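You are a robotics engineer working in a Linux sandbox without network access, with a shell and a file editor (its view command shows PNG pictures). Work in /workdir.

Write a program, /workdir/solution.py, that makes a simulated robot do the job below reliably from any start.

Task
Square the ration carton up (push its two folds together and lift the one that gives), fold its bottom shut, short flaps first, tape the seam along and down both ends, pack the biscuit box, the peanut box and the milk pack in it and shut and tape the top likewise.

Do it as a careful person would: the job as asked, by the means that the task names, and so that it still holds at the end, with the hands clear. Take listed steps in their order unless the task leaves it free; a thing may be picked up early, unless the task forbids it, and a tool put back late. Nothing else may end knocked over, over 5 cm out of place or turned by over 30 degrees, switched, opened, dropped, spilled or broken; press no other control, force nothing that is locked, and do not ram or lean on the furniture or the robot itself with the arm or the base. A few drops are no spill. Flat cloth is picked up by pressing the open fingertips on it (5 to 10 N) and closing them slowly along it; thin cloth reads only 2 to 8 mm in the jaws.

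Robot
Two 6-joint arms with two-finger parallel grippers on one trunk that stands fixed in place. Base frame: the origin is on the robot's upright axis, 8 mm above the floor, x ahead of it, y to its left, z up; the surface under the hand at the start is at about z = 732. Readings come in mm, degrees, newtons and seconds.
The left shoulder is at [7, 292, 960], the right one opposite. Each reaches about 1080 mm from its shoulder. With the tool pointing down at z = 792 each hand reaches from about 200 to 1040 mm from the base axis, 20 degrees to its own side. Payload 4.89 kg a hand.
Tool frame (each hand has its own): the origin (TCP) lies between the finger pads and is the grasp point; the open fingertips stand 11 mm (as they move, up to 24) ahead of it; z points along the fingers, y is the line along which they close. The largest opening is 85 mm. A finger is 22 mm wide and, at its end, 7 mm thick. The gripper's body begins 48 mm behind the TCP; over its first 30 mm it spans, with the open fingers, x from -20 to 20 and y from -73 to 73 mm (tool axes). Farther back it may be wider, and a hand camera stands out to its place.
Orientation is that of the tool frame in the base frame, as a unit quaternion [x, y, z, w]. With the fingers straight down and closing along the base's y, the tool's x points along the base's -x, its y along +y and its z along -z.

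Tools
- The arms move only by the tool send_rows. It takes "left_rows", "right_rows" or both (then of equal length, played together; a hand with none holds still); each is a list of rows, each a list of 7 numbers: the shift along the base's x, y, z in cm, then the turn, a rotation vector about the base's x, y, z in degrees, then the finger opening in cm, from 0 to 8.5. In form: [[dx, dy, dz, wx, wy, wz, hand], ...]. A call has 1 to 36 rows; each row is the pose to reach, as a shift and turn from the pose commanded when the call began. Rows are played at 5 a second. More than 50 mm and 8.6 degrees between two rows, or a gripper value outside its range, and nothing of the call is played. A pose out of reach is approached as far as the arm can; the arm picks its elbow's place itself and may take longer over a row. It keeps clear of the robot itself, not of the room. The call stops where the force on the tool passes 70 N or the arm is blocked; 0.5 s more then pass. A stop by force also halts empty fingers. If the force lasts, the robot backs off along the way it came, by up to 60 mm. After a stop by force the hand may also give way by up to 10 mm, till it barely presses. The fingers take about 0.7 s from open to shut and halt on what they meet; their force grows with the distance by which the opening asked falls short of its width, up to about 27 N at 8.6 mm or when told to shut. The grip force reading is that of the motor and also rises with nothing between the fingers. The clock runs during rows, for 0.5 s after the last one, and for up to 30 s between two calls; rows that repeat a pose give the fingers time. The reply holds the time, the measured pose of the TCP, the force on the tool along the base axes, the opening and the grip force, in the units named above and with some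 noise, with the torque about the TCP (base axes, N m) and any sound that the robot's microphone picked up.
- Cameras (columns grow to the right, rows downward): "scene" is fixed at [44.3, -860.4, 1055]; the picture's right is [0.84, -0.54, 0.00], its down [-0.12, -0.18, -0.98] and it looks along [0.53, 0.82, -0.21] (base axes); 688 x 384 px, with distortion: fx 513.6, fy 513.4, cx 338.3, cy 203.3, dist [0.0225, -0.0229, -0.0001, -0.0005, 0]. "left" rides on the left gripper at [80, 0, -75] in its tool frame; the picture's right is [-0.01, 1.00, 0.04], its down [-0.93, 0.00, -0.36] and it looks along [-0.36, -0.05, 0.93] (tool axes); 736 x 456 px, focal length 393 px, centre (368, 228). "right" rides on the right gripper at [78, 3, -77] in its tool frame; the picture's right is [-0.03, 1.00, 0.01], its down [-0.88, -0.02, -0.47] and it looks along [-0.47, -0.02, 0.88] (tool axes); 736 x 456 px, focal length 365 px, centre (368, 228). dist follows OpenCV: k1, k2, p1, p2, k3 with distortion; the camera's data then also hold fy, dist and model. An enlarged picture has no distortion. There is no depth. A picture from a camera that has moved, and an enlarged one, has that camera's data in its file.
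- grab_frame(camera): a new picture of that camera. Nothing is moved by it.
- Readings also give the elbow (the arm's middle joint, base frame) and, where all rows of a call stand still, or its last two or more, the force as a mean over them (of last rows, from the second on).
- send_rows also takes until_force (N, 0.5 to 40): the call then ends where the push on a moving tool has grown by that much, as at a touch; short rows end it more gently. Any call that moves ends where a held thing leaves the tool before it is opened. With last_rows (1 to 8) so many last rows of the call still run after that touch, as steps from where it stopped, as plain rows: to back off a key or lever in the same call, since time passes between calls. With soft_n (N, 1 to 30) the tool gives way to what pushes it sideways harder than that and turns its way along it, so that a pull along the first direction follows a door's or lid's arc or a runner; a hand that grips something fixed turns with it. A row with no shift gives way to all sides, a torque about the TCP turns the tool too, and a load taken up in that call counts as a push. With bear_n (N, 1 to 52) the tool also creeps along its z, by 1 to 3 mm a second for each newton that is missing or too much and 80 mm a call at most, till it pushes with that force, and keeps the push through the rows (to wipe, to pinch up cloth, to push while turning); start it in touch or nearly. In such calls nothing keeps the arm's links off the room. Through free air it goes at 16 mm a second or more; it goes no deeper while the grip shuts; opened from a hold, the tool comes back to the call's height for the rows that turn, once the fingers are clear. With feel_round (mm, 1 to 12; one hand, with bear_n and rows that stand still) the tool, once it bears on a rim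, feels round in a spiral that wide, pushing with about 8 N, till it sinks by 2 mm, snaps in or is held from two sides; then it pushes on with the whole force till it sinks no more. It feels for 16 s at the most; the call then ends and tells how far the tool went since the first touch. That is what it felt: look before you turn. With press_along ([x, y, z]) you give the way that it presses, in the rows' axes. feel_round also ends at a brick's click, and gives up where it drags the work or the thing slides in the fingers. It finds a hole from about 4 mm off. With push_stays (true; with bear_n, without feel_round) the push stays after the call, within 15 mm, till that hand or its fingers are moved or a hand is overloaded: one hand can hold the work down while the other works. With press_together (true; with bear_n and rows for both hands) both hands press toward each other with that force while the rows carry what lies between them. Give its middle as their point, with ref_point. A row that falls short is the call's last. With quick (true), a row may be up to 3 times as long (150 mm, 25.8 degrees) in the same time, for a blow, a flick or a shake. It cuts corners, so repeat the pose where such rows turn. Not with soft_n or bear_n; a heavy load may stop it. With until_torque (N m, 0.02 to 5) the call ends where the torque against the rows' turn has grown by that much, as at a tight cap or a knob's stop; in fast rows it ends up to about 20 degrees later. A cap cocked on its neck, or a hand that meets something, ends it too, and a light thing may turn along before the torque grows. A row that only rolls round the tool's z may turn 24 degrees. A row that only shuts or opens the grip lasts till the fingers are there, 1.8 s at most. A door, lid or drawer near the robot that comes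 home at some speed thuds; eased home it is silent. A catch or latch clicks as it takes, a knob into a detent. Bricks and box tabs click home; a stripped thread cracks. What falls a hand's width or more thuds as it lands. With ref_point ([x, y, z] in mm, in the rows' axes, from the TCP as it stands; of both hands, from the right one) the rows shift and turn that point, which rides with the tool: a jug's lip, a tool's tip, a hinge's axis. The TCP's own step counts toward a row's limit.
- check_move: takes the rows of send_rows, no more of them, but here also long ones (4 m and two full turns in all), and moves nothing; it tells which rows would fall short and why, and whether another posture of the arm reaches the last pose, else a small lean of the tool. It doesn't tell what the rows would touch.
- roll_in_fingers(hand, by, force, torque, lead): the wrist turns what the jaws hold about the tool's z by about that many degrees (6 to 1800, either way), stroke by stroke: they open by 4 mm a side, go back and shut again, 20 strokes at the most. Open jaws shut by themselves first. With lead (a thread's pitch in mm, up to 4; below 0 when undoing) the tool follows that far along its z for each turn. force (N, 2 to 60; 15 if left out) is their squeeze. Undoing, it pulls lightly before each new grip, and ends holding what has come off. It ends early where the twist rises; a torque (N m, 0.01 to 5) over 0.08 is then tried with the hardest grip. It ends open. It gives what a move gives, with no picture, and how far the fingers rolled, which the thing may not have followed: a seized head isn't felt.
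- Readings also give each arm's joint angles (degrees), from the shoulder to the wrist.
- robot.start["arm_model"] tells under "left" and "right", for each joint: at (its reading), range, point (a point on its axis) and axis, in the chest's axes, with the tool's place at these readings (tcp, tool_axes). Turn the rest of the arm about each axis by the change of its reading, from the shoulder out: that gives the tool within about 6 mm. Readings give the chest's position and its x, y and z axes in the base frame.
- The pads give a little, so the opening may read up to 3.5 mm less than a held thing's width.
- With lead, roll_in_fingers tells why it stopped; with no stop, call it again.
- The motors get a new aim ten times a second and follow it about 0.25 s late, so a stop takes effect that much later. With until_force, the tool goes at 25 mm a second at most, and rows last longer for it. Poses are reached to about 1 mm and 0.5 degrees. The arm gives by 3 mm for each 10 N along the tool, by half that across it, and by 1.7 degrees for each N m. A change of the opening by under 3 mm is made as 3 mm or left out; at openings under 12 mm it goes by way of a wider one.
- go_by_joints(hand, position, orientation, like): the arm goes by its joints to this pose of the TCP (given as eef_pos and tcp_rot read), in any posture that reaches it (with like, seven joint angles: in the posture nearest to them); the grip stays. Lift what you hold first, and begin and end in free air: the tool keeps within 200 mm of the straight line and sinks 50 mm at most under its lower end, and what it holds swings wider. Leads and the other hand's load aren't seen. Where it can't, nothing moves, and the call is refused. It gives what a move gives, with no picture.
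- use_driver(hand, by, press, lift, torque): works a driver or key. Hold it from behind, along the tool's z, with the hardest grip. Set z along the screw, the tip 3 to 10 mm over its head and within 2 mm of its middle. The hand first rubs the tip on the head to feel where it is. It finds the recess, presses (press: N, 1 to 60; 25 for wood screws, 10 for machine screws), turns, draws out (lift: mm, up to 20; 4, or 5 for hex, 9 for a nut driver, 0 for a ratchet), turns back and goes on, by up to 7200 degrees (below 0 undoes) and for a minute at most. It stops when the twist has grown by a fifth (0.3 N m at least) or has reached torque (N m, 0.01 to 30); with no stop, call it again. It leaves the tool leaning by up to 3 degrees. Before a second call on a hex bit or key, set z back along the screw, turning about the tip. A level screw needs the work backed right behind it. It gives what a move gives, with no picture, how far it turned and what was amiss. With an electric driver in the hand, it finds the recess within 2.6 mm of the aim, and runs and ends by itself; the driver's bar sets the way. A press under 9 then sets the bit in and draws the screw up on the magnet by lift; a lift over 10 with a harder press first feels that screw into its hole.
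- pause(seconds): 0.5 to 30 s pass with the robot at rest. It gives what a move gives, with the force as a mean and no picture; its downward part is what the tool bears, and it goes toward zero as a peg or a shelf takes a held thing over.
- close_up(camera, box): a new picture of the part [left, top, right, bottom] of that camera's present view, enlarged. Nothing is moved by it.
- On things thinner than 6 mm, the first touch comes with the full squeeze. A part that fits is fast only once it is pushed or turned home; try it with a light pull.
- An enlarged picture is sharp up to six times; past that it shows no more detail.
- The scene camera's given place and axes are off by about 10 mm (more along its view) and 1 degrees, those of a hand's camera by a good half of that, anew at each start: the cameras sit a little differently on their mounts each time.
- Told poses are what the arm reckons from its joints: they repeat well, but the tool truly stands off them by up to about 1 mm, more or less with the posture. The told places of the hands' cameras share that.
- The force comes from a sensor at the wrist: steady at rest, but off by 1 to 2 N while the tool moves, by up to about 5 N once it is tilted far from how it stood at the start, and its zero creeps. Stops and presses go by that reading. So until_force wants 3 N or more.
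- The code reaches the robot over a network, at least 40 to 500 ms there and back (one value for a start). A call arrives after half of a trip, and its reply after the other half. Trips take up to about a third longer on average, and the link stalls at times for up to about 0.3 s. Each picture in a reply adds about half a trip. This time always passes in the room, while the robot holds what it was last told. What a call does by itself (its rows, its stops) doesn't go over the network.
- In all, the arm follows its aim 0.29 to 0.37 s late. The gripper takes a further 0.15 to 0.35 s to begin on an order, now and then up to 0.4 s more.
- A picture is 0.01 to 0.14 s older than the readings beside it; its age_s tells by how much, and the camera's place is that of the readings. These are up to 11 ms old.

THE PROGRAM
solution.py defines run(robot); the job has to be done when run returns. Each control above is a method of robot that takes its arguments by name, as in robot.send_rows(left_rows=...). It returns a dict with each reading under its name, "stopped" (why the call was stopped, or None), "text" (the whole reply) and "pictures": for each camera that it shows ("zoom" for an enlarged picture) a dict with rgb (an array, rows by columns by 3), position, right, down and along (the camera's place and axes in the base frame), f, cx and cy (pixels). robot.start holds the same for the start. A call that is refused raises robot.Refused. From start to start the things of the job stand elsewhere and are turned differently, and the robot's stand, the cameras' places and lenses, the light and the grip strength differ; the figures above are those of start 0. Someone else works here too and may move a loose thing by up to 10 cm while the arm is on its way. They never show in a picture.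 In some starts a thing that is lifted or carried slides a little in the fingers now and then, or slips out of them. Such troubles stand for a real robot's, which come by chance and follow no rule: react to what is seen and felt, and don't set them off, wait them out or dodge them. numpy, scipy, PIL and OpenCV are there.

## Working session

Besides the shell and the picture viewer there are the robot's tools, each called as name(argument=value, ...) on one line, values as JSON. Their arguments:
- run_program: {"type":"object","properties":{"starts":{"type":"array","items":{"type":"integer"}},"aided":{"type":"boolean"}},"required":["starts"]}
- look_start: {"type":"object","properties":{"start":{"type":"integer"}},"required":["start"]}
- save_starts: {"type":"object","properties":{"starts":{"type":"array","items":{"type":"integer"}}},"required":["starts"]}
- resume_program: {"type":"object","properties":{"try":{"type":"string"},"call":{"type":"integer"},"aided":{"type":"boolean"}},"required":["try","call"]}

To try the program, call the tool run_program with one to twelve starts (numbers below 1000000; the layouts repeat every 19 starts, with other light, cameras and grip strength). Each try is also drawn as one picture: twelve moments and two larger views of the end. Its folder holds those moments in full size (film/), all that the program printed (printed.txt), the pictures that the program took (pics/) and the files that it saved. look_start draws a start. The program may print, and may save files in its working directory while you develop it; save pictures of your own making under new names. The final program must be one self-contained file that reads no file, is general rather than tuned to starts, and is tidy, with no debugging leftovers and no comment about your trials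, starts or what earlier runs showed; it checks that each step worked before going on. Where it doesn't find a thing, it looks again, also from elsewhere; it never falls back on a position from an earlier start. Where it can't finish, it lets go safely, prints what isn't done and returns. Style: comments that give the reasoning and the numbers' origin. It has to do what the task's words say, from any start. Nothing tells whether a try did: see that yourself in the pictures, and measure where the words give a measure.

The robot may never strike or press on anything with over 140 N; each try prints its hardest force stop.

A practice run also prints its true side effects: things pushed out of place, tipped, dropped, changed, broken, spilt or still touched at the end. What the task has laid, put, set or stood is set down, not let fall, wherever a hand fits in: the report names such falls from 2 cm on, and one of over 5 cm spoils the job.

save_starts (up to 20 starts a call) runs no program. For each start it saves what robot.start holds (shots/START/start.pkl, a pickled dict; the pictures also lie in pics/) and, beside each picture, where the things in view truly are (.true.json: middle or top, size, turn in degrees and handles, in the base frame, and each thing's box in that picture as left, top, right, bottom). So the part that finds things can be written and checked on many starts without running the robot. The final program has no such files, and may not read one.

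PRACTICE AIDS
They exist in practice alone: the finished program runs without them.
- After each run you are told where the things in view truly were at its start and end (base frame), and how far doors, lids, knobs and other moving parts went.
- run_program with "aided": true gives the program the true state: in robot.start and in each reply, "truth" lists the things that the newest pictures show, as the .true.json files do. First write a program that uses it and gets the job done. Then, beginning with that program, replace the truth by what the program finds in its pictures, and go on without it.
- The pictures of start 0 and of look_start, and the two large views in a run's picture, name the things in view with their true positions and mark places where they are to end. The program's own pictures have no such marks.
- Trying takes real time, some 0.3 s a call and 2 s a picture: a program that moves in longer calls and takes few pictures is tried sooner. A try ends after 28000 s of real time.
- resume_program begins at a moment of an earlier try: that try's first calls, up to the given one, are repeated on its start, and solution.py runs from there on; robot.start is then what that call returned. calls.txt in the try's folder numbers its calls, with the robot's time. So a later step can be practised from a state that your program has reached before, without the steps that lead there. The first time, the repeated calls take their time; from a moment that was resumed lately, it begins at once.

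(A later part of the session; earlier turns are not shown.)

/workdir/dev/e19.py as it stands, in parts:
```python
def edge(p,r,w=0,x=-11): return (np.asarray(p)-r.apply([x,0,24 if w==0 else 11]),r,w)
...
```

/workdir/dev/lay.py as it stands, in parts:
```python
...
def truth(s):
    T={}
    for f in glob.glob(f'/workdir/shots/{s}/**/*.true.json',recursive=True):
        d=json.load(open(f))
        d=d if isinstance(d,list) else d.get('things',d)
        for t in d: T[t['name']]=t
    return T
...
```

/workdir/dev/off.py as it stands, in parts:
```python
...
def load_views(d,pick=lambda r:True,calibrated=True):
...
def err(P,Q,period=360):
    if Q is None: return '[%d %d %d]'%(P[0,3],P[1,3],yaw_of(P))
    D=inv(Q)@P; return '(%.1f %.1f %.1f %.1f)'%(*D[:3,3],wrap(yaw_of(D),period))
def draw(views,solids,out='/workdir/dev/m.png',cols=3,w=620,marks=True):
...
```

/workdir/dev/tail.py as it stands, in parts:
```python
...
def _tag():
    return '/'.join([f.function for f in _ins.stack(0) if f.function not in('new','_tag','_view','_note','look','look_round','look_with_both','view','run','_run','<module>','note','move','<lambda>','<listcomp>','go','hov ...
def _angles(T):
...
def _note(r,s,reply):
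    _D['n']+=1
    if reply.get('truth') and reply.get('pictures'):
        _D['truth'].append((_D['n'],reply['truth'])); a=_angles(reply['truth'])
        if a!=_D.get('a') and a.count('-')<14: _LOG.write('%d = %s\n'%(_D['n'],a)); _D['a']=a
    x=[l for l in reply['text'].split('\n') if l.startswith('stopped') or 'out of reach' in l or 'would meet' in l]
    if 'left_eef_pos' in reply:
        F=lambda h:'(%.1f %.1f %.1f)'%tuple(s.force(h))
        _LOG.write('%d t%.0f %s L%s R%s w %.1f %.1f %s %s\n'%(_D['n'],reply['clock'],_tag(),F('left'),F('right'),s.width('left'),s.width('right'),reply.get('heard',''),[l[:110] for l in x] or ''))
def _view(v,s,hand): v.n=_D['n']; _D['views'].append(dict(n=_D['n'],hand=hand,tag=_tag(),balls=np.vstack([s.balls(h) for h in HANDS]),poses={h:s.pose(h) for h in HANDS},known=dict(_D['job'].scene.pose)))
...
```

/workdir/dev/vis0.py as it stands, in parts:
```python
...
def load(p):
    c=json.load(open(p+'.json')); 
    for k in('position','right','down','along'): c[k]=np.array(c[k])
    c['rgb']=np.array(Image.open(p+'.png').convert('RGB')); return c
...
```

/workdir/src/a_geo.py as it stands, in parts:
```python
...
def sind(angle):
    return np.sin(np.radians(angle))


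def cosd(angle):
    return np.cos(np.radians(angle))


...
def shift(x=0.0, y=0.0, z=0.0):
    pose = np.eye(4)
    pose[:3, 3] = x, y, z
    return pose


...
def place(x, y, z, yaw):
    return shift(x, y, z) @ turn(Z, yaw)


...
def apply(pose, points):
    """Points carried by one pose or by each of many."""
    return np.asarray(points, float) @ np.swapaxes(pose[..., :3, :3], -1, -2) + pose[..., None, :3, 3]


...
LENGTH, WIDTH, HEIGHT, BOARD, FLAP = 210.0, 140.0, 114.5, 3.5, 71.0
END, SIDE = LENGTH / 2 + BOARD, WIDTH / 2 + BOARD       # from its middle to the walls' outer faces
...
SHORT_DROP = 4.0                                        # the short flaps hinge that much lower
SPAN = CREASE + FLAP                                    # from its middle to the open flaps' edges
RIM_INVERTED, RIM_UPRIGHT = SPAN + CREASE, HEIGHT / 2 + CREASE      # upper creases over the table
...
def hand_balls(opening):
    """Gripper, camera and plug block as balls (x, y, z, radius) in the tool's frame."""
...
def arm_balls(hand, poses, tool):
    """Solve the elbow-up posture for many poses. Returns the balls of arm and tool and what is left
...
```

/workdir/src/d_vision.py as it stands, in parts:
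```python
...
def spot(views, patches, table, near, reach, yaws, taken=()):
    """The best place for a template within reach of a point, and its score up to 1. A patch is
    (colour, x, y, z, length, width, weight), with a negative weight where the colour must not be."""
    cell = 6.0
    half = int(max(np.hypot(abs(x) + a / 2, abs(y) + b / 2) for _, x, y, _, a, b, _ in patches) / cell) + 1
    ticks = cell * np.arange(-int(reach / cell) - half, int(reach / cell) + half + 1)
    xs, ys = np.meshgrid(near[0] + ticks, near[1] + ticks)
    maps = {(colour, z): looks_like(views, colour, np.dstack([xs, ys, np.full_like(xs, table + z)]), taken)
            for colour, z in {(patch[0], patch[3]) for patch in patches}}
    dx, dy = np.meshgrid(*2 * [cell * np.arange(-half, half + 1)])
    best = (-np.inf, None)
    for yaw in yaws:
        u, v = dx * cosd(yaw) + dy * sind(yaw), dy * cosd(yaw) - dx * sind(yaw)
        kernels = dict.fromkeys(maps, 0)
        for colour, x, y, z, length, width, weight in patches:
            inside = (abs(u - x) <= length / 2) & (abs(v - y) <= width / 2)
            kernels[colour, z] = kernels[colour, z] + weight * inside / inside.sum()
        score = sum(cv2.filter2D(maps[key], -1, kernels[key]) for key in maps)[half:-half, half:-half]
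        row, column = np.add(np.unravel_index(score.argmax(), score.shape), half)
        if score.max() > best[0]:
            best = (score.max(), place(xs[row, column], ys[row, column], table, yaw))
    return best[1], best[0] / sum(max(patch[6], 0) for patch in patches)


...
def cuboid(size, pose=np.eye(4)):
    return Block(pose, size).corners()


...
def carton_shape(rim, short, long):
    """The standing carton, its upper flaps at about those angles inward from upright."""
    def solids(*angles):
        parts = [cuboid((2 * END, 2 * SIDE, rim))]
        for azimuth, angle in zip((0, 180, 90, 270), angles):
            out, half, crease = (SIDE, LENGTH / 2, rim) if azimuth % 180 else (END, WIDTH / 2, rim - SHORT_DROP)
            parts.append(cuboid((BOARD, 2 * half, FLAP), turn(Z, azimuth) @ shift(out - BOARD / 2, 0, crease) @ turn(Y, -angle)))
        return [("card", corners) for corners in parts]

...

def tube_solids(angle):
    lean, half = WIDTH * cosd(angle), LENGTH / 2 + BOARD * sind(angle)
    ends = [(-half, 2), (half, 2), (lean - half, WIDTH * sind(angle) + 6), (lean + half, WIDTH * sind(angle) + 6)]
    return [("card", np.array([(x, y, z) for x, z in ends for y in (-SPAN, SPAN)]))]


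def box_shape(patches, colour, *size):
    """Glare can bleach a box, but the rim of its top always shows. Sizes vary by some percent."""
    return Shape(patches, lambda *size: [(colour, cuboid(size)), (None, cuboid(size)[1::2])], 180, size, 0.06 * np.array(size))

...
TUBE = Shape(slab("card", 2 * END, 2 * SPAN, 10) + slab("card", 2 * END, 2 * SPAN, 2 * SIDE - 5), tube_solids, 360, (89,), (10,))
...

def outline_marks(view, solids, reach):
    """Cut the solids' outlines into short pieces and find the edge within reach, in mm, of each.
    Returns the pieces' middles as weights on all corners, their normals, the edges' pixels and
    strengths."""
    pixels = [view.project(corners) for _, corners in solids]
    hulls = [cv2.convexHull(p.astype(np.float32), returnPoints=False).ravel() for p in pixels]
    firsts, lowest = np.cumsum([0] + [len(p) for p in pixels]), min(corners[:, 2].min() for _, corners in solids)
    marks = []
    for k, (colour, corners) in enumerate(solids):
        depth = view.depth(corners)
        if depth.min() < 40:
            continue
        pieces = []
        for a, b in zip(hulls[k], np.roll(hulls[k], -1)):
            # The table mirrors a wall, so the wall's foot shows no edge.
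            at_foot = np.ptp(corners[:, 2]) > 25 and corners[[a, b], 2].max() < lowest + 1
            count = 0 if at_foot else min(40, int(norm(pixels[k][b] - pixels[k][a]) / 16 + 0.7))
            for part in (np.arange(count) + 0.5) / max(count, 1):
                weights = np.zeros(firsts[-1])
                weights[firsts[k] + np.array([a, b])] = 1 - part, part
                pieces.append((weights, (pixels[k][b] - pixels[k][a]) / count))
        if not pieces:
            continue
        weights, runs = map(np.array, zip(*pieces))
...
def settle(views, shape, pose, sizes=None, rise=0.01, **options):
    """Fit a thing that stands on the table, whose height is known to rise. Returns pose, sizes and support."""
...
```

run_program(starts=[9,0,13], aided=true)

```text
start 9: the program ran to its end; ended at 139 s after 82 calls; force stops 0; side effects: none; picture: runs/028_start9/film.png
truly, at the start (base frame, mm): ration carton middle [664.0, -227.0, 739.0], turned -91.0 degrees; biscuit box middle [840.0, 89.0, 756.0], turned -165.0 degrees; ration carton inside top [614.0, -226.0, 811.0], turned -91.0 degrees; peanut box middle [834.0, 228.0, 754.0], turned 133.0 degrees; milk pack middle [739.0, 8.0, 788.0], turned -100.0 degrees; ration carton back bottom flap middle [570.0, -365.0, 748.0], turned to 0.0 degrees (shut 90.0, open 0.0); ration carton right bottom flap middle [573.0, -400.0, 742.0], turned to -0.0 degrees (shut 90.0, open 0.0); ration carton back wall middle [661.0, -367.0, 748.0], turned to 178.0 degrees (shut 90.0, open 0.0); ration carton right wall middle [661.0, -402.0, 742.0], turned to 2.0 degrees (shut 90.0, open 0.0); red tape gun middle [660.0, -577.0, 766.0], turned -25.0 degrees; ration carton right top flap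 middle [748.0, -403.0, 742.0], turned to -0.0 degrees (shut 90.0, open 0.0); ration carton back top flap middle [753.0, -368.0, 748.0], turned to 0.0 degrees (shut 90.0, open 0.0); ration carton front bottom flap middle [572.0, -225.0, 739.0], turned to 0.0 degrees (shut 90.0, open 0.0); ration carton left bottom flap middle [577.0, -190.0, 746.0], turned to 0.0 degrees (shut 90.0, open 0.0); ration carton left wall middle [664.0, -192.0, 746.0], turned to 2.0 degrees (shut 90.0, open 0.0); ration carton front top flap middle [755.0, -229.0, 739.0], turned to 0.0 degrees (shut 90.0, open 0.0)
truly, at the end (base frame, mm): ration carton middle [659.0, -199.0, 739.0], turned -73.0 degrees; biscuit box middle [840.0, 89.0, 756.0], turned -165.0 degrees; ration carton inside top [612.0, -213.0, 811.0], turned -73.0 degrees; peanut box middle [834.0, 228.0, 754.0], turned 133.0 degrees; milk pack middle [739.0, 8.0, 788.0], turned -100.0 degrees; ration carton back top flap middle [748.0, -177.0, 883.0], turned to 0.0 degrees (shut 90.0, open 0.0); ration carton back wall middle [661.0, -203.0, 883.0], turned to 91.9 degrees (shut 90.0, open 0.0); ration carton back bottom flap middle [573.0, -229.0, 883.0], turned to 0.0 degrees (shut 90.0, open 0.0); ration carton left top flap middle [713.0, -73.0, 811.0], turned to 0.0 degrees (shut 90.0, open 0.0); ration carton right wall middle [690.0, -303.0, 811.0], turned to 88.1 degrees (shut 90.0, open 0.0); ration carton right top flap middle [774.0, -278.0, 811.0], turned to -0.0 degrees (shut 90.0, open 0.0); ration carton left wall middle [630.0, -98.0, 811.0], turned to 88.1 degrees (shut 90.0, open 0.0); ration carton right bottom flap middle [606.0, -328.0, 811.0], turned to -0.0 degrees (shut 90.0, open 0.0); ration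 carton left bottom flap middle [546.0, -123.0, 811.0], turned to 0.0 degrees (shut 90.0, open 0.0)
truly, parts that move: ration carton back bottom flap turns from 90 (shut) to 0 (open) degrees: 0 at the start, 0 to 0 on the way, 0 at the end; ration carton right bottom flap turns from 90 (shut) to 0 (open) degrees: -0 at the start, -0 to -0 on the way, -0 at the end; ration carton back wall turns from 90 (shut) to 0 (open) degrees: 178 at the start, 45 to 178 on the way, 91.9 at the end; ration carton right wall turns from 90 (shut) to 0 (open) degrees: 2 at the start, 2 to 135 on the way, 88.1 at the end; ration carton right top flap turns from 90 (shut) to 0 (open) degrees: -0 at the start, -0 to -0 on the way, -0 at the end; ration carton back top flap turns from 90 (shut) to 0 (open) degrees: 0 at the start, 0 to 0 on the way, 0 at the end; ration carton front bottom flap turns from 90 (shut) to 0 (open) degrees: 0 at the start, 0 to 0 on the way, 0 at the end; ration carton left bottom flap turns from 90 (shut) to 0 (open) degrees: 0 at the start, 0 to 0 on the way, 0 at the end
Stopped because the carton does not look as it should. Not done: square the carton up; stand it bottom up; slide it to where there is room; fold the bottom's short flaps; fold the bottom's long flaps; take the gun; tape the bottom; return the gun; turn the carton over; open its top; pack the goods; fold the top's short flaps; fold the top's long flaps; take the gun; tape the top; return the gun; look
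real 201

start 0: the program ran to its end; ended at 73 s after 43 calls; force stops 0; side effects: none; picture: runs/028_start0/film.png
truly, at the start (base frame, mm): ration carton middle [402.0, -167.0, 733.0], turned -79.0 degrees; biscuit box middle [342.0, 41.0, 752.0], turned 13.0 degrees; ration carton inside top [353.0, -176.0, 805.0], turned -79.0 degrees; peanut box middle [453.0, 114.0, 749.0], turned 12.0 degrees; milk pack middle [620.0, 25.0, 777.0], turned 42.0 degrees; ration carton left top flap middle [481.0, -116.0, 740.0], turned to 0.0 degrees (shut 90.0, open 0.0); ration carton right wall middle [435.0, -339.0, 736.0], turned to 2.0 degrees (shut 90.0, open 0.0); ration carton back wall middle [429.0, -304.0, 742.0], turned to 178.0 degrees (shut 90.0, open 0.0); ration carton right top flap middle [521.0, -322.0, 736.0], turned to -0.0 degrees (shut 90.0, open 0.0); ration carton back top flap middle [518.0, -287.0, 742.0], turned to 0.0 degrees (shut 90.0, open 0.0); ration carton front top flap middle [492.0, -149.0, 733.0], turned to 0.0 degrees (shut 90.0, open 0.0); ration carton right bottom flap middle [350.0, -355.0, 736.0], turned to -0.0 degrees (shut 90.0, open 0.0); ration carton back bottom flap middle [339.0, -321.0, 742.0], turned to 0.0 degrees (shut 90.0, open 0.0); ration carton left wall middle [396.0, -132.0, 740.0], turned to 2.0 degrees (shut 90.0, open 0.0); red tape gun middle [468.0, -621.0, 760.0], turned 32.0 degrees; leaflet middle [784.0, -217.0, 864.0], turned -95.0 degrees
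truly, at the end (base frame, mm): biscuit box middle [342.0, 41.0, 752.0], turned 13.0 degrees; ration carton inside top [353.0, -176.0, 805.0], turned -79.0 degrees; peanut box middle [453.0, 114.0, 749.0], turned 12.0 degrees; milk pack middle [620.0, 25.0, 777.0], turned 42.0 degrees; red tape gun middle [468.0, -621.0, 760.0], turned 32.0 degrees
truly, parts that move: ration carton left top flap turns from 90 (shut) to 0 (open) degrees: 0 at the start, 0 to 0 on the way, 0 at the end; ration carton right wall turns from 90 (shut) to 0 (open) degrees: 2 at the start, 2 to 2 on the way, 2 at the end; ration carton back wall turns from 90 (shut) to 0 (open) degrees: 178 at the start, 178 to 178 on the way, 178 at the end; ration carton right top flap turns from 90 (shut) to 0 (open) degrees: -0 at the start, -0 to -0 on the way, -0 at the end; ration carton back top flap turns from 90 (shut) to 0 (open) degrees: 0 at the start, 0 to 0 on the way, 0 at the end; ration carton front top flap turns from 90 (shut) to 0 (open) degrees: 0 at the start, 0 to 0 on the way, 0 at the end; ration carton right bottom flap turns from 90 (shut) to 0 (open) degrees: -0 at the start, -0 to -0 on the way, -0 at the end; ration carton back bottom flap turns from 90 (shut) to 0 (open) degrees: 0 at the start, 0 to 0 on the way, 0 at the end
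Stopped because an arm did not reach its pose. Not done: find the things; lay the flat carton within reach; square the carton up; stand it bottom up; slide it to where there is room; fold the bottom's short flaps; fold the bottom's long flaps; take the gun; tape the bottom; return the gun; turn the carton over; open its top; pack the goods; fold the top's short flaps; fold the top's long flaps; take the gun; tape the top; return the gun; look
real 95

start 13: the program ran to its end; ended at 219 s after 115 calls; force stops 1, the hardest at 79 N; side effects: wj carton back bottom is still touched; wj carton front bottom is still touched; picture: runs/028_start13/film.png
truly, at the start (base frame, mm): ration carton middle [467.0, -33.0, 740.0], turned -78.0 degrees; biscuit box middle [319.0, 208.0, 757.0], turned -51.0 degrees; ration carton inside top [418.0, -43.0, 812.0], turned -78.0 degrees; peanut box middle [518.0, 230.0, 754.0], turned 138.0 degrees; milk pack middle [405.0, 137.0, 789.0], turned -30.0 degrees; ration carton back top flap middle [585.0, -150.0, 749.0], turned to 0.0 degrees (shut 90.0, open 0.0); ration carton right top flap middle [589.0, -186.0, 743.0], turned to -0.0 degrees (shut 90.0, open 0.0); ration carton back wall middle [496.0, -170.0, 749.0], turned to 178.0 degrees (shut 90.0, open 0.0); ration carton right wall middle [503.0, -204.0, 743.0], turned to 2.0 degrees (shut 90.0, open 0.0); red tape gun middle [558.0, -414.0, 768.0], turned 52.0 degrees; ration carton back bottom flap middle [407.0, -189.0, 749.0], turned to 0.0 degrees (shut 90.0, open 0.0); ration carton right bottom flap middle [418.0, -222.0, 743.0], turned to -0.0 degrees (shut 90.0, open 0.0); ration carton front top flap middle [556.0, -14.0, 740.0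], turned to 0.0 degrees (shut 90.0, open 0.0); leaflet middle [837.0, -31.0, 871.0], turned -82.0 degrees; ration carton left top flap middle [545.0, 20.0, 747.0], turned to 0.0 degrees (shut 90.0, open 0.0); ration carton left wall middle [459.0, 2.0, 747.0], turned to 2.0 degrees (shut 90.0, open 0.0)
truly, at the end (base frame, mm): ration carton middle [569.0, 26.0, 865.0], turned 168.0 degrees; biscuit box middle [319.0, 208.0, 757.0], turned -51.0 degrees; peanut box middle [518.0, 230.0, 754.0], turned 138.0 degrees; milk pack middle [405.0, 137.0, 789.0], turned -30.0 degrees; ration carton back bottom flap middle [542.0, -101.0, 954.0], turned to 21.6 degrees (shut 90.0, open 0.0); ration carton front bottom flap middle [566.0, 14.0, 954.0], turned to 21.5 degrees (shut 90.0, open 0.0); ration carton right bottom flap middle [484.0, -29.0, 922.0], turned to 81.8 degrees (shut 90.0, open 0.0); ration carton left bottom flap middle [624.0, -59.0, 922.0], turned to 81.7 degrees (shut 90.0, open 0.0); ration carton back wall middle [539.0, -114.0, 865.0], turned to 90.1 degrees (shut 90.0, open 0.0); ration carton right wall middle [449.0, -22.0, 865.0], turned to 89.9 degrees (shut 90.0, open 0.0); ration carton left wall middle [659.0, -66.0, 865.0], turned to 89.9 degrees (shut 90.0, open 0.0); ration carton back top flap middle [539.0, -115.0, 774.0], turned to -0.9 degrees (shut 90.0, open 0.0); ration carton front top flap middle [569.0, 25.0, 774.0], turned to 1.7 degrees (shut 90.0, open 0.0); ration carton right top flap middle [449.0, -22.0, 778.0], turned to -0.0 degrees (shut 90.0, open 0.0); ration carton left top flap middle [658.0, -66.0, 778.0], turned to 0.0 degrees (shut 90.0, open 0.0); leaflet middle [837.0, -31.0, 871.0], turned -82.0 degrees
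truly, parts that move: ration carton back top flap turns from 90 (shut) to 0 (open) degrees: 0 at the start, -0.9 to 0 on the way, -0.9 at the end; ration carton right top flap turns from 90 (shut) to 0 (open) degrees: -0 at the start, -0 to -0 on the way, -0 at the end; ration carton back wall turns from 90 (shut) to 0 (open) degrees: 178 at the start, 45.2 to 178 on the way, 90.1 at the end; ration carton right wall turns from 90 (shut) to 0 (open) degrees: 2 at the start, 2 to 134.8 on the way, 89.9 at the end; ration carton back bottom flap turns from 90 (shut) to 0 (open) degrees: 0 at the start, 0 to 21.6 on the way, 21.6 at the end; ration carton right bottom flap turns from 90 (shut) to 0 (open) degrees: -0 at the start, -0 to 134.3 on the way, 81.8 at the end; ration carton front top flap turns from 90 (shut) to 0 (open) degrees: 0 at the start, 0 to 1.7 on the way, 1.7 at the end; ration carton left top flap turns from 90 (shut) to 0 (open) degrees: 0 at the start, 0 to 0 on the way, 0 at the end
Stopped because a move was stopped (stopped in row 21 (right hand): the force on the tool passed its limit at 79 N (the readings are from after the stop); the commanded pose is now the measured one). Not done: fold the bottom's long flaps; take the gun; tape the bottom; return the gun; turn the carton over; open its top; pack the goods; fold the top's short flaps; fold the top's long flaps; take the gun; tape the top; return the gun; look
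real 309
```

```bash
cd /workdir && cat > dev/lg.sh <<'EOF'
#!/bin/bash
# lg.sh RUN FROM_STAGE [TO_STAGE]: the log without plain travels
awk -v a=$2 -v b=${3:-99} '/STAGE/{on=($4>=a && $4<=b)} on' /workdir/runs/$1/log.txt | grep -v -E '^[0-9]+ t[0-9]+ T/.*[0-9]  $' | cut -c1-${W:-190}
EOF
chmod +x dev/lg.sh; dev/lg.sh 028_start13 1; tail -3 runs/028_start0/log.txt; dev/lg.sh 028_start9 1 | tail -28
```

```text
46 # STAGE 1 lay the flat carton within reach
48 = W2 B 0 0 0 0 T 0 0 0 - C[467, -33, 740] y-78.0 t0 M[ 481. -101.  745.]
49 # fit locate_carton/lay_flat/_run_code (465.4 -32.5 739.1 -77.6) [] 0.79 from (465.6 -32.0 739.1 -77.8)
49 # plan A 31 (504.4 -35.1 739.1 -110.0)
51 = W2 B 0 0 0 0 T 0 0 0 0 C[467, -33, 740] y-78.0 t0 M[ 481. -101.  745.]
52 # fit still_there/hover/lay_flat (465.8 -32.7 739.1 -76.9) [] 0.27 from (465.4 -32.5 739.1 -77.6)
53 t82 lay_flat/_run_code/_run_module_as_main L(-0.8 -0.6 -0.4) R(2.2 -0.7 0.4) w 0.0 0.0  
54 t84 touch/lay_flat/_run_code L(-0.7 -1.0 0.6) R(2.3 -1.0 0.3) w 0.0 0.0  ['stopped in row 6 (left hand): the force on the tool changed by as much as was asked; the commanded pose now li']
55 t86 touch/lay_flat/_run_code L(-0.9 -0.8 0.3) R(1.4 -0.7 1.1) w 0.0 0.0  ['stopped in row 5 (right hand): the force on the tool changed by as much as was asked; the commanded pose now l']
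56 t87 lay_flat/_run_code/_run_module_as_main L(-1.5 -0.6 4.5) R(0.2 -0.3 5.7) w 0.0 0.0  
57 t90 lay_flat/_run_code/_run_module_as_main L(-1.8 1.7 5.2) R(2.8 -2.2 4.5) w 0.0 0.0  
58 t91 lay_flat/_run_code/_run_module_as_main L(-0.7 0.5 -0.6) R(0.7 0.3 -0.5) w 0.0 0.0  
60 = W2 B 0 0 0 0 T 0 0 - 0 C[505, -39, 740] y-105.0 t0 M[ 486.5 -106.5  745. ]
61 # fit locate_carton/lay_flat/_run_code (502.9 -39.1 739.1 -104.7) [] 0.79 from (504.4 -35.1 739.1 -110.0)
61 # STAGE 2 square the carton up
61 # way square (15,) 29
63 = W2 B 0 0 0 - T 0 0 0 0 C[505, -39, 740] y-105.0 t0 M[ 486.5 -106.5  745. ]
64 # fit still_there/hover/square_up (503.5 -41.0 739.1 -104.8) [] 0.44 from (502.9 -39.1 739.1 -104.7)
65 t100 square_up/_run_code/_run_module_as_main L(-0.2 -0.3 -0.6) R(1.2 0.4 0.5) w 0.0 0.0  
66 t101 touch/square_up/_run_code L(-0.2 -0.1 -0.5) R(1.3 -0.1 0.4) w 0.0 0.0  ['stopped in row 6 (left hand): the force on the tool changed by as much as was asked; the commanded pose now l
67 t103 touch/square_up/_run_code L(-0.5 0.1 -1.2) R(0.5 0.1 -0.1) w 0.0 0.0  ['stopped in row 7 (right hand): the force on the tool changed by as much as was asked; the commanded pose now l
67 # table 738.3
68 t105 square_up/_run_code/_run_module_as_main L(-1.1 -0.3 -0.8) R(0.4 -0.8 -0.6) w 0.0 0.0  
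69 t107 square_up/_run_code/_run_module_as_main L(4.8 23.3 1.7) R(-5.7 -25.3 -0.7) w 0.0 0.0  
70 t109 square_up/_run_code/_run_module_as_main L(-0.1 4.9 -1.3) R(-0.4 -4.8 0.5) w 0.0 0.0  
71 t116 square_up/_run_code/_run_module_as_main L(-0.7 1.0 -0.9) R(1.1 -2.7 -0.7) w 0.0 0.0  
72 t126 wait/square_up/_run_code L(-0.4 0.8 -0.7) R(1.1 -2.3 -0.6) w 0.0 0.0  
73 t132 square_up/_run_code/_run_module_as_main L(-1.0 0.0 -0.2) R(1.4 -0.7 -0.7) w 0.0 0.0  
75 = W87 B 0 0 0 0 T 0 0 - 0 C[504, -40, 740] y-105.0 t0 M[503. -43. 812.]
76 # fit locate_carton/square_up/_run_code (507.4 -36.0 738.3 -105.5) [85.1] 0.68 from (502.9 -39.1 738.3 -104.7)
76 # STAGE 3 stand it bottom up
76 # way stand (-10, 45) 32
77 # way stand (-10, 45) 32
78 = W87 B 0 0 0 0 T 0 0 0 0 C[504, -40, 740] y-105.0 t0 M[503. -43. 812.]
79 # fit still_there/hover/stand_up (550.9 -7.8 738.3 -86.7) [88.4] 0.35 from (507.4 -36.0 738.3 -105.5)
79 # way stand (-10, 45) 32
80 t140 roll/stand_up/_run_code L(-1.4 -1.4 1.3) R(2.1 -0.4 1.4) w 70.8 70.0  
81 t142 roll/stand_up/_run_code L(1.0 10.1 0.3) R(-1.0 -12.1 0.1) w 71.5 70.8  
82 t147 roll/stand_up/_run_code L(1.7 11.6 1.2) R(0.8 -13.2 -0.7) w 71.2 71.2  
83 t149 roll/stand_up/_run_code L(1.7 12.0 1.4) R(0.9 -13.7 -0.5) w 71.2 71.2  
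84 t150 roll/stand_up/_run_code L(-1.1 0.4 1.0) R(2.9 -1.8 -1.5) w 70.5 70.0  ['stopped in row 3 (left hand): the held thing left the tool; the commanded pose is now the measured one']
85 t152 carry_on/roll/stand_up L(-0.8 0.3 0.4) R(3.3 -2.3 -1.0) w 70.5 70.0  
87 = W88 B 0 0 0 0 T 0 0 0 - C[439, -16, 865] y-105.0 t90 M[508.  -36.5 865. ]
88 # fit locate_carton/stand_up/_run_code (507.1 -38.9 738.3 -105.4) [ 1.1 -0.   0.1  6.3] 0.60 from (507.4 -36.0 738.3 -105.5)
88 # spot find/locate_carton/stand_up (555.4 -6.0 738.3 -45.5) 0.45
88 # fit locate_carton/stand_up/_run_code (564.8 7.8 738.3 -41.1) [ 0.5 -6.  -0.3  0. ] 0.13 from 
90 = W88 B 0 0 0 0 T - - - - C[439, -16, 865] y-105.0 t90
91 # fit locate_carton/stand_up/_run_code (508.6 -36.3 738.3 -105.8) [-0.8  0.5  0.6  0.8] 0.75 from (507.4 -36.0 738.3 -105.5)
91 # STAGE 4 slide it to where there is room
91 # plan B 34 (552.0 -48.0 738.3 170.0) 45
93 = W88 B 0 0 0 0 T 0 0 0 0 C[439, -16, 865] y-105.0 t90 M[508.  -36.5 865. ]
94 # fit still_there/hover/slide (502.9 -32.6 738.3 -105.2) [-0.8  0.5 -4.4 -0.3] 0.81 from (508.6 -36.3 738.3 -105.8)
95 t168 slide/_run_code/_run_module_as_main L(-0.2 -0.3 -1.1) R(0.7 0.0 -0.5) w 40.0 40.0  
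96 t170 grip/slide/_run_code L(-0.2 -0.2 -1.2) R(0.6 0.1 -0.2) w 3.5 40.0  
97 t176 slide/_run_code/_run_module_as_main L(-0.3 1.0 -1.2) R(0.9 0.4 -0.4) w 3.5 40.0  
98 t178 grip/slide/_run_code L(0.1 0.5 -1.2) R(0.7 0.1 -0.5) w 40.0 40.0  
99 t179 slide/_run_code/_run_module_as_main L(-0.5 0.6 -0.8) R(0.6 0.0 -0.3) w 40.0 40.0  
101 = W88 B 0 0 0 0 T - 0 0 0 C[566, 23, 865] y170.0 t90 M[552.5 -47.5 865. ]
102 # fit locate_carton/slide/_run_code (550.1 -46.0 738.3 170.2) [ 0.6 -2.6 -2.6  1.1] 0.76 from (552.0 -48.0 738.3 170.0)
102 # STAGE 5 fold the bottom's short flaps
102 # way short (1, 15, 15) 35
104 = W88 B 0 0 0 0 T 0 0 0 - C[566, 23, 865] y170.0 t90 M[552.5 -47.5 865. ]
105 # fit still_there/hover/fold_short (549.2 -45.8 738.3 169.1) [ 0.6 -3.7 -0.5  0.1] 0.57 from (550.1 -46.0 738.3 170.2)
106 t194 fold_short/_run_code/_run_module_as_main L(3.8 -1.4 1.7) R(-3.7 0.3 2.0) w 0.0 0.0  
107 t204 wait/fold_short/_run_code L(3.0 -1.3 1.5) R(-3.3 0.1 1.5) w 0.0 0.0  
108 t207 fold_short/_run_code/_run_module_as_main L(-0.1 -0.1 -1.6) R(0.9 -0.7 -1.0) w 0.0 0.0  
110 = W89 B 79 80 0 0 T - 0 0 0 C[565, 23, 865] y169.0 t90 M[551.  -47.5 865. ]
111 # fit locate_carton/fold_short/_run_code (549.9 -44.9 738.3 169.2) [81.2 81.8 -3.4  2.2] 0.61 from (550.1 -46.0 738.3 170.2)
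111 # STAGE 6 fold the bottom's long flaps
111 # way long (24,) 35
113 = W89 B 79 80 0 0 T 0 0 0 0 C[565, 23, 865] y169.0 t90 M[551.  -47.5 865. ]
114 # fit still_there/hover/fold_long (549.5 -44.5 738.3 169.6) [81.2 81.8  0.1  9.8] 0.41 from (549.9 -44.9 738.3 169.2)
115 t219 fold_long/_run_code/_run_module_as_main L(-0.1 7.2 2.4) R(-2.7 -8.0 2.9) w 0.0 0.0  ['stopped in row 21 (right hand): the force on the tool passed its limit at 79 N (the readings ar
41 t69 T/locate L(-0.6 -0.3 0.3) R(0.4 0.8 -0.2) w 0.0 0.0  
42 = W- B - - - - T - - - -
43 t72 T/locate L(-1.1 -1.3 -0.1) R(0.2 0.5 -0.5) w 0.0 0.0  ["left hand out of reach, approached as far as the arm can: row 2 (row 2: the arm would meet the robot's body; s"]
60 = W2 B 0 0 0 0 T 0 0 0 - C[659, -197, 739] y-73.0 t0 M[ 679. -264.  744.]
61 # fit locate_carton/lay_flat/_run_code (659.1 -196.7 734.5 -72.7) [] 0.86 from (659.0 -191.4 734.5 -70.0)
61 # STAGE 2 square the carton up
61 # way square (15,) 35
63 = W2 B 0 0 0 - T 0 0 0 0 C[659, -197, 739] y-73.0 t0 M[ 679. -264.  744.]
64 # fit still_there/hover/square_up (658.4 -198.5 734.5 -73.2) [] 0.61 from (659.1 -196.7 734.5 -72.7)
65 t97 square_up/_run_code/_run_module_as_main L(0.0 0.4 1.2) R(-0.1 -0.6 0.0) w 0.0 0.0  
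66 t98 touch/square_up/_run_code L(-0.2 0.1 2.1) R(0.2 -0.6 -0.1) w 0.0 0.0  ['stopped in row 5 (left hand): the force on the tool changed by as much as was asked; the commanded pose now li'
67 t100 touch/square_up/_run_code L(0.5 0.0 1.3) R(-0.1 -0.5 0.7) w 0.0 0.0  ['stopped in row 6 (right hand): the force on the tool changed by as much as was asked; the commanded pose now l'
67 # table 737.1
68 t102 square_up/_run_code/_run_module_as_main L(-0.3 0.5 0.8) R(0.2 -0.8 -0.4) w 0.0 0.0  
69 t104 square_up/_run_code/_run_module_as_main L(-6.4 22.9 4.8) R(7.2 -21.1 0.6) w 0.0 0.0  
70 t106 square_up/_run_code/_run_module_as_main L(-1.6 3.9 0.8) R(1.8 -5.6 0.3) w 0.0 0.0  
71 t112 square_up/_run_code/_run_module_as_main L(-0.1 2.6 1.3) R(1.1 -3.1 -0.7) w 0.0 0.0  
72 t123 wait/square_up/_run_code L(-0.3 2.5 1.4) R(1.0 -3.4 -0.7) w 0.0 0.0  
73 t129 square_up/_run_code/_run_module_as_main L(-0.3 0.8 0.8) R(0.0 -1.0 -0.6) w 0.0 0.0  
75 = W88 B 0 0 0 0 T 0 0 - 0 C[659, -199, 739] y-73.0 t0 M[ 660.  -200.5  811. ]
76 # fit locate_carton/square_up/_run_code (658.9 -195.3 737.1 -73.7) [83.8] 0.51 from (659.1 -196.7 737.1 -72.7)
76 # spot find/locate_carton/square_up (659.1 -202.7 737.1 -72.7) 0.58
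76 # fit locate_carton/square_up/_run_code (658.9 -195.3 737.1 -73.7) [83.8] 0.51 from 
78 = W- B 0 0 - 0 T - - - 0 C[659, -199, 739] y-73.0 t0
79 # fit locate_carton/square_up/_run_code (658.5 -193.9 737.1 -73.5) [85.3] 0.48 from (659.1 -196.7 737.1 -72.7)
79 # spot find/locate_carton/square_up (659.1 -196.7 737.1 -72.7) 0.60
79 # fit locate_carton/square_up/_run_code (658.5 -193.9 737.1 -73.4) [85.3] 0.48 from 
81 = W88 B 0 0 - 0 T 0 0 - 0 C[659, -199, 739] y-73.0 t0 M[ 660.  -200.5  811. ]
82 # fit locate_carton/square_up/_run_code (657.6 -192.6 737.1 -73.6) [84.5] 0.51 from (659.1 -196.7 737.1 -72.7)
82 # spot find/locate_carton/square_up (659.1 -202.7 737.1 -72.7) 0.59
82 # fit locate_carton/square_up/_run_code (657.6 -192.6 737.1 -73.6) [84.5] 0.51 from 
```

```bash
cd /workdir && cat > dev/fits.py <<'EOF'
"""fits.py RUN N...: draw the fits logged at those call numbers."""
import sys; exec(open('/workdir/dev/off.py').read())
d='runs/'+sys.argv[1]; D=pickle.load(open(d+'/views.pkl','rb')); by={}
for n in map(int,sys.argv[2:]):
    f=[f for f in D['fits'] if f['n']==n][0]
    for k in f['views']: by[k]=f
cams,V=load_views(d,lambda r:r['n'] in by)
draw(V,lambda v:[by[v.r['n']]['solids']],cols=2 if len(V)<5 else 3,w=736 if len(V)<5 else 600)
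EOF
sed -i "s/'go','hover_both','_fit')/'go','hover_both','_fit','_run_code','_run_module_as_main')/; s/l\[:110\] for l in x/l.replace('the force on the tool changed by as much as was asked','touch').split('; the commanded')[0][:200] for l in x/" dev/tail.py
export OMP_NUM_THREADS=1; python3 dev/fits.py 028_start9 82 && python3 - <<'EOF'
exec(open('/workdir/dev/off.py').read())
D=pickle.load(open('runs/028_start0/views.pkl','rb'))
P=D['views'][-1]['poses']['left']; print(np.round(P,2))
b,r,own=arm_balls('left',P[None],hand_balls(0)); print(own); print(np.round(b[0][[0,7,9,18,22,25,26]]))
EOF
grep -E "lf (30|60|80)" runs/01[45]*/printed.txt | cut -c1-220; tail -12 runs/028_start0/log.txt | cut -c1-150
```

```text
[[-5.100e-01  8.100e-01  3.000e-01 -1.525e+02]
 [ 7.000e-01  5.900e-01 -4.100e-01 -4.040e+01]
 [-5.000e-01  0.000e+00 -8.600e-01  9.293e+02]
 [ 0.000e+00  0.000e+00  0.000e+00  1.000e+00]]
[34.23661282]
[[ -69.  470.  960.]
 [ -91.  412. 1380.]
 [  37.  362. 1380.]
 [ -71.  101. 1108.]
 [-190.  147. 1108.]
 [-224.   58. 1139.]
 [-237.   76. 1177.]]
runs/015_start9/printed.txt:14 lf 30 t164 FL [0.2, 11.9, 1.4] FR [0.3, -11.4, -0.3] W 89 B(l,r,f,b) 83 83 26 26 T 0 0 0 0 C [668, -155, 864] y178.0 t90
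runs/015_start9/printed.txt:16 lf 60 t166 FL [0.7, 6.8, 3.8] FR [0.2, -6.7, 3.5] W 89 B(l,r,f,b) 87 87 56 57 T 0 0 0 0 C [668, -155, 864] y178.0 t90
runs/015_start9/printed.txt:18 lf 80 t169 FL [-0.5, 6.3, 9.1] FR [0.9, -6.2, 9.0] W 89 B(l,r,f,b) 88 88 75 78 T 0 0 0 0 C [668, -155, 864] y178.0 t90
35 t54 T/locate L(-0.1 -1.2 0.2) R(0.3 0.0 0.0) w 0.0 0.0  
36 = W- B 0 - 0 - T 0 - 0 0 C[402, -167, 733] y-79.0 t0
37 t58 T/locate L(-0.8 -0.2 0.0) R(-0.2 0.1 0.1) w 0.0 0.0  
38 = W- B 0 - 0 - T 0 - 0 - C[402, -167, 733] y-79.0 t0
39 t60 T/locate L(0.2 -0.4 0.6) R(-0.3 0.2 0.2) w 0.0 0.0  
40 = W- B 0 - 0 - T 0 - 0 0 C[402, -167, 733] y-79.0 t0
40 # spot find/locate/search (454.6 117.5 732.4 12.0) 0.53
40 # fit locate/search/survey (453.0 113.3 732.4 12.1) [89.5 52.7 32.5] 0.76 from 
40 # spot search/survey/find_things (-79.4 -140.5 732.4 30.0) 0.20
41 t69 T/locate L(-0.6 -0.3 0.3) R(0.4 0.8 -0.2) w 0.0 0.0  
42 = W- B - - - - T - - - -
43 t72 T/locate L(-1.1 -1.3 -0.1) R(0.2 0.5 -0.5) w 0.0 0.0  ["left hand out of reach, approached as far as the arm can: row 2 (row 2: the arm would m
```

View /workdir/dev/m.png

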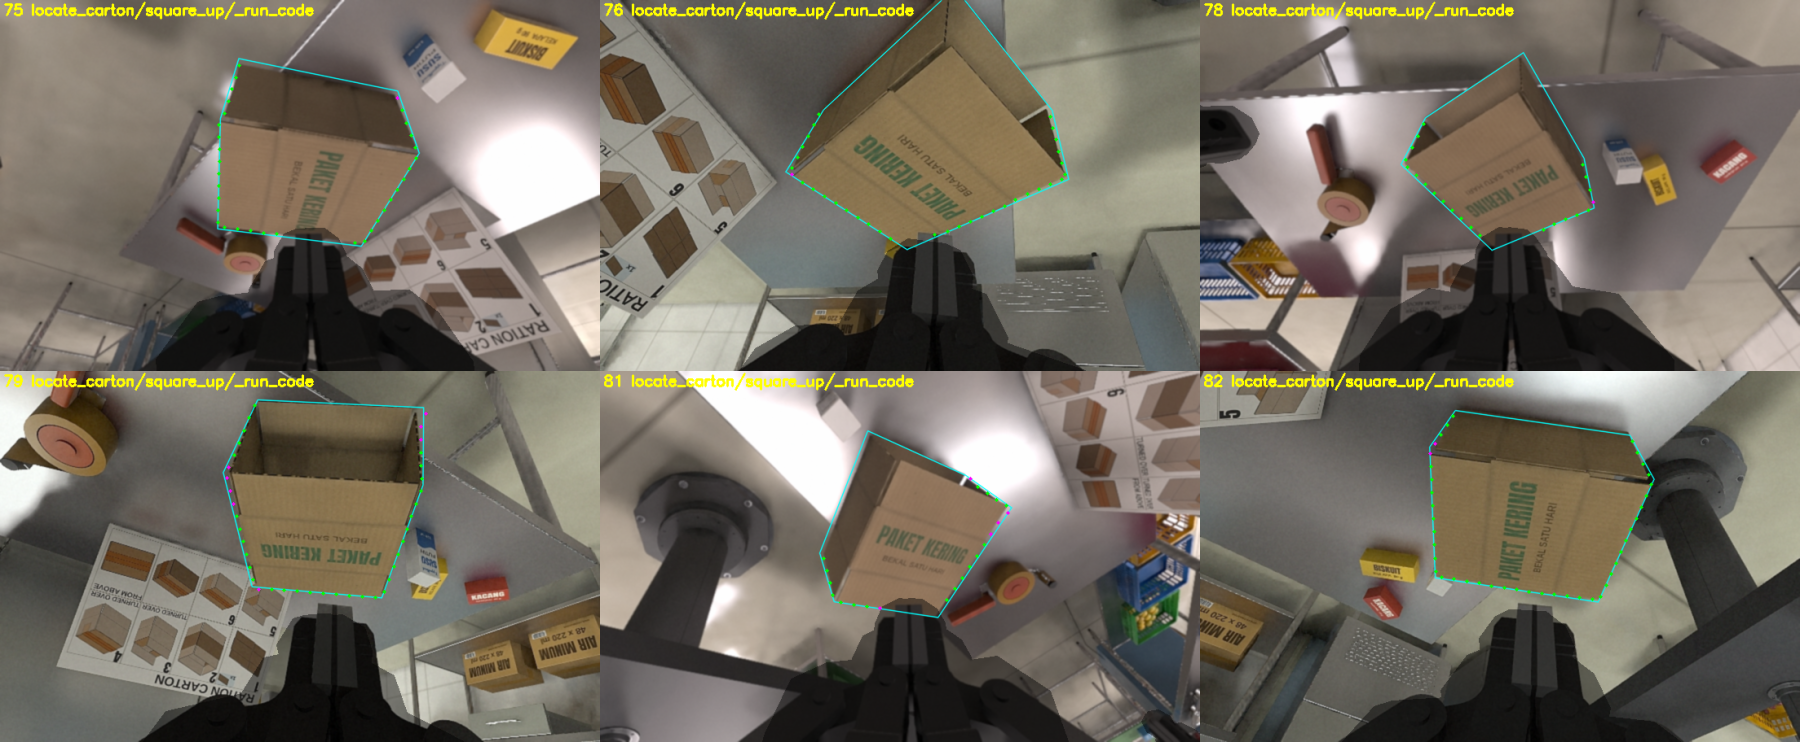

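```bash
cd /workdir && python3 - <<'EOF'
import pickle
D=pickle.load(open('runs/028_start13/views.pkl','rb'))
for n,T in D['truth']:
    if n in (78,):
        for t in T:
            if 'ration' in t['name']: print(n,{k:v for k,v in t.items() if k not in('box','shut','open')})
EOF
python3 - <<'EOF'
from PIL import Image
import glob
f=sorted(glob.glob('/workdir/runs/028_start13/pics/*_[lr]*.png'),key=lambda f:int(f.split('/')[-1].split('_')[0]))
print(f[-22:])
EOF
```

```text
78 {'name': 'ration carton', 'centre': [504.0, -40.0, 740.0], 'size': [210.0, 111.0, 4.0], 'yaw': -105.0, 'tilt': 0, 'foot_top_z': [739.0, 742.0]}
78 {'name': 'ration carton inside', 'top': [456.0, -27.0, 812.0], 'size': [198.0, 128.0], 'yaw': -105.0}
78 {'name': 'ration carton right wall', 'centre': [475.0, -146.0, 812.0], 'moves': 'turns', 'axis': [-0.97, 0.26, 0.0], 'pivot': [477.0, -142.0, 742.0], 'now': 87.6, 'shut_open': [90.0, 0.0]}
78 {'name': 'ration carton left wall', 'centre': [531.0, 60.0, 812.0], 'moves': 'turns', 'axis': [-0.97, 0.26, 0.0], 'pivot': [530.0, 56.0, 882.0], 'now': 87.6, 'shut_open': [90.0, 0.0]}
78 {'name': 'ration carton right bottom flap', 'centre': [391.0, -123.0, 812.0], 'handles': [[365.0, -115.0, 790.0]], 'moves': 'turns', 'axis': [0.01, 0.04, -1.0], 'pivot': [426.0, -133.0, 812.0], 'now': -0.0, 'shut_open': [90.0, 0.0]}
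78 {'name': 'ration carton right top flap', 'centre': [560.0, -169.0, 812.0], 'handles': [[586.0, -176.0, 812.0]], 'moves': 'turns', 'axis': [-0.01, -0.04, 1.0], 'pivot': [525.0, -160.0, 812.0], 'now': -0.0, 'shut_open': [90.0, 0.0]}
78 {'name': 'ration carton left top flap', 'centre': [616.0, 37.0, 812.0], 'handles': [[642.0, 30.0, 812.0]], 'moves': 'turns', 'axis': [0.01, 0.04, -1.0], 'pivot': [581.0, 47.0, 812.0], 'now': 0.0, 'shut_open': [90.0, 0.0]}
78 {'name': 'ration carton left bottom flap', 'centre': [447.0, 83.0, 812.0], 'handles': [[420.0, 89.0, 835.0]], 'moves': 'turns', 'axis': [-0.01, -0.04, 1.0], 'pivot': [481.0, 74.0, 812.0], 'now': 0.0, 'shut_open': [90.0, 0.0]}
78 {'name': 'ration carton back wall', 'centre': [503.0, -46.0, 884.0], 'moves': 'turns', 'axis': [-0.97, 0.26, 0.0], 'pivot': [475.0, -147.0, 882.0], 'now': 92.4, 'shut_open': [90.0, 0.0]}
78 {'name': 'ration carton back bottom flap', 'centre': [414.0, -22.0, 884.0], 'handles': [[379.0, -48.0, 884.0]], 'moves': 'turns', 'axis': [-0.26, -0.97, 0.0], 'pivot': [449.0, -31.0, 884.0], 'now': 0.0, 'shut_open': [90.0, 0.0]}
78 {'name': 'ration carton back top flap', 'centre': [591.0, -70.0, 884.0], 'handles': [[617.0, -77.0, 884.0]], 'moves': 'turns', 'axis': [0.26, 0.97, 0.0], 'pivot': [556.0, -60.0, 884.0], 'now': 0.0, 'shut_open': [90.0, 0.0]}
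78 {'name': 'ration carton front bottom flap', 'centre': [416.0, -16.0, 740.0], 'handles': [[399.0, 23.0, 740.0]], 'moves': 'turns', 'axis': [0.26, 0.97, 0.0], 'pivot': [450.0, -26.0, 740.0], 'now': 0.0, 'shut_open': [90.0, 0.0]}
78 {'name': 'ration carton front top flap', 'centre': [592.0, -64.0, 740.0], 'handles': [[619.0, -71.0, 740.0]], 'moves': 'turns', 'axis': [-0.26, -0.97, 0.0], 'pivot': [558.0, -55.0, 740.0], 'now': 0.0, 'shut_open': [90.0, 0.0]}
['/workdir/runs/028_start13/pics/073_left.png', '/workdir/runs/028_start13/pics/074_right.png', '/workdir/runs/028_start13/pics/077_left.png', '/workdir/runs/028_start13/pics/078_right.png', '/workdir/runs/028_start13/pics/094_left.png', '/workdir/runs/028_start13/pics/095_right.png', '/workdir/runs/028_start13/pics/097_left.png', '/workdir/runs/028_start13/pics/098_right.png', '/workdir/runs/028_start13/pics/108_left.png', '/workdir/runs/028_start13/pics/109_right.png', '/workdir/runs/028_start13/pics/111_left.png', '/workdir/runs/028_start13/pics/112_right.png', '/workdir/runs/028_start13/pics/115_left.png', '/workdir/runs/028_start13/pics/116_right.png', '/workdir/runs/028_start13/pics/124_left.png', '/workdir/runs/028_start13/pics/125_right.png', '/workdir/runs/028_start13/pics/128_left.png', '/workdir/runs/028_start13/pics/129_right.png', '/workdir/runs/028_start13/pics/135_left.png', '/workdir/runs/028_start13/pics/136_right.png', '/workdir/runs/028_start13/pics/138_left.png', '/workdir/runs/028_start13/pics/139_right.png']
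```

```bash
cd /workdir && python3 - <<'EOF'
import re
p='src/d_vision.py'; s=open(p).read()
s=s.replace('''        parts = [cuboid((2 * END, 2 * SIDE, rim))]
''','''        parts = [np.vstack([cuboid((LENGTH, 2 * SIDE, rim)), cuboid((2 * END, WIDTH, rim - SHORT_DROP))])]
''')
s=s.replace('(END, WIDTH / 2, rim - SHORT_DROP)','(END, WIDTH / 2 - 3, rim - SHORT_DROP)')
s=re.sub(r'def tube_solids.*?\n\n\n','''def tube_solids(angle):
    """The two long boards, and what lies between the short ones."""
    top = shift(WIDTH * cosd(angle), 0, WIDTH * sind(angle))
    low = cuboid((2 * END, 2 * (SPAN - SHORT_DROP), 0), shift(z=BOARD))[::2]
    return [("card", np.vstack([low, apply(top, low)]))] + [
        ("card", cuboid((LENGTH, 2 * SPAN, BOARD), pose)) for pose in (shift(), top @ shift(z=BOARD))]


''',s,count=1,flags=re.S)
s=s.replace('''            # The table mirrors a wall, so the wall's foot shows no edge.
            at_foot = np.ptp''','''            # The table mirrors a bright wall, so such a wall's foot shows no edge.
            at_foot = colour != FOOT and np.ptp''')
s=s.replace('''def outline_marks''','''FOOT = "card"
def outline_marks''')
s=s.replace('''[half:-half, half:-half]
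        row''','''[half:-half, half:-half]
        score[off_table[half:-half, half:-half]] = -1
        row''')
s=s.replace('''    best = (-np.inf, None)
    for yaw in yaws:''','''    off_table = (xs < 210) | (np.hypot(xs, ys) > 1350)      # on the robot's own bench, or far out of reach
    best = (-np.inf, None)
    for yaw in yaws:''')
open(p,'w').write(s)
EOF
cat > dev/t8.py <<'EOF'
"""t8.py RUN...: refit the carton offline, errors against the truth."""
import sys; exec(open('/workdir/dev/off.py').read())
def truth_at(D,n):
    T={}
    for k,L in D['truth']:
        if n-4<k<=n+1: T.update({t['name'].replace('ration carton ',''):t for t in L})
    return T
for run in sys.argv[1:]:
    d='runs/'+run; D=pickle.load(open(d+'/views.pkl','rb')); cams,V=load_views(d,lambda r:r['n']>45); V={v.r['n']:v for v in V}; seen=set()
    for f in D['fits']:
        if f['n'] in seen or not('locate_carton' in f['tag'] or 'still' in f['tag']) or not len(f['sizes']) in(1,4) or len(f['views'])>2: continue
        seen.add(f['n']); T=truth_at(D,f['n']); views=[V[k] for k in f['views']]
        rim=RIM_INVERTED if np.ptp(f['solids'][0][1][:,2])>150 else RIM_UPRIGHT
        near=lambda a,o:min(o,key=lambda x:abs(x-np.mean(a)))
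        shape=TUBE if len(f['sizes'])==1 else carton_shape(rim,near(f['sizes'][:2],(0,85,90)),near(f['sizes'][2:],(-52,0,52,90)))
        try: c=T['ration carton']['centre'] if shape is TUBE else (np.array(T['left wall']['centre'])+T['right wall']['centre'])/2; Q=place(*c[:2],f['pose'][2,3],T['ration carton']['yaw'])
        except KeyError: Q=None
        out=[]
        for FOOT in ('x','card'):
            P,s,sup=settle(views,shape,f['start']); out.append('%s %s %.2f'%(err(P,Q,180),np.round(s).tolist(),sup))
        print(run,f['n'],f['tag'][:30],' | '.join(out))
EOF
export OMP_NUM_THREADS=1; python3 dev/t8.py 028_start9 028_start13
```

```text
028_start9 76 locate_carton/square_up/_run_c (-1.4 0.6 -0.0 -0.3) [87.0] 0.73 | (-1.4 0.6 -0.0 -0.3) [87.0] 0.73
028_start13 76 locate_carton/square_up/_run_c (0.8 -0.6 0.0 -0.2) [88.0] 0.81 | (0.8 -0.6 0.0 -0.2) [88.0] 0.81
028_start13 79 still_there/hover/stand_up (2.0 -0.5 0.0 -1.1) [88.0] 0.42 | (2.0 -0.5 0.0 -1.1) [88.0] 0.42
028_start13 88 locate_carton/stand_up/_run_co (1.6 0.1 -0.0 -0.2) [-1.0, 0.0, 0.0, 2.0] 0.80 | (0.8 -0.2 -0.0 -0.2) [-1.0, 1.0, 0.0, 2.0] 0.83
028_start13 94 still_there/hover/slide (1.4 -0.9 0.0 -0.3) [0.0, -0.0, -0.0, -5.0] 0.88 | (1.4 -0.7 0.0 -0.3) [1.0, 0.0, -0.0, -5.0] 0.90
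028_start13 102 locate_carton/slide/_run_code (2.4 0.4 -0.0 0.3) [1.0, -3.0, -1.0, -0.0] 0.82 | (2.1 0.8 -0.0 0.3) [1.0, -2.0, -1.0, -0.0] 0.71
028_start13 105 still_there/hover/fold_short (0.0 0.9 -0.0 0.8) [0.0, 0.0, 2.0, 2.0] 0.53 | (-0.1 0.9 0.0 0.7) [0.0, -0.0, 2.0, 2.0] 0.44
028_start13 111 locate_carton/fold_short/_run_ (1.1 -0.1 0.0 0.1) [83.0, 84.0, -2.0, 0.0] 0.67 | (1.2 0.6 0.0 0.3) [83.0, 84.0, -1.0, -0.0] 0.66
028_start13 114 still_there/hover/fold_long (0.4 -0.4 0.0 1.2) [85.0, 85.0, 1.0, 7.0] 0.49 | (0.7 0.5 0.0 0.9) [85.0, 85.0, 2.0, 6.0] 0.41
```

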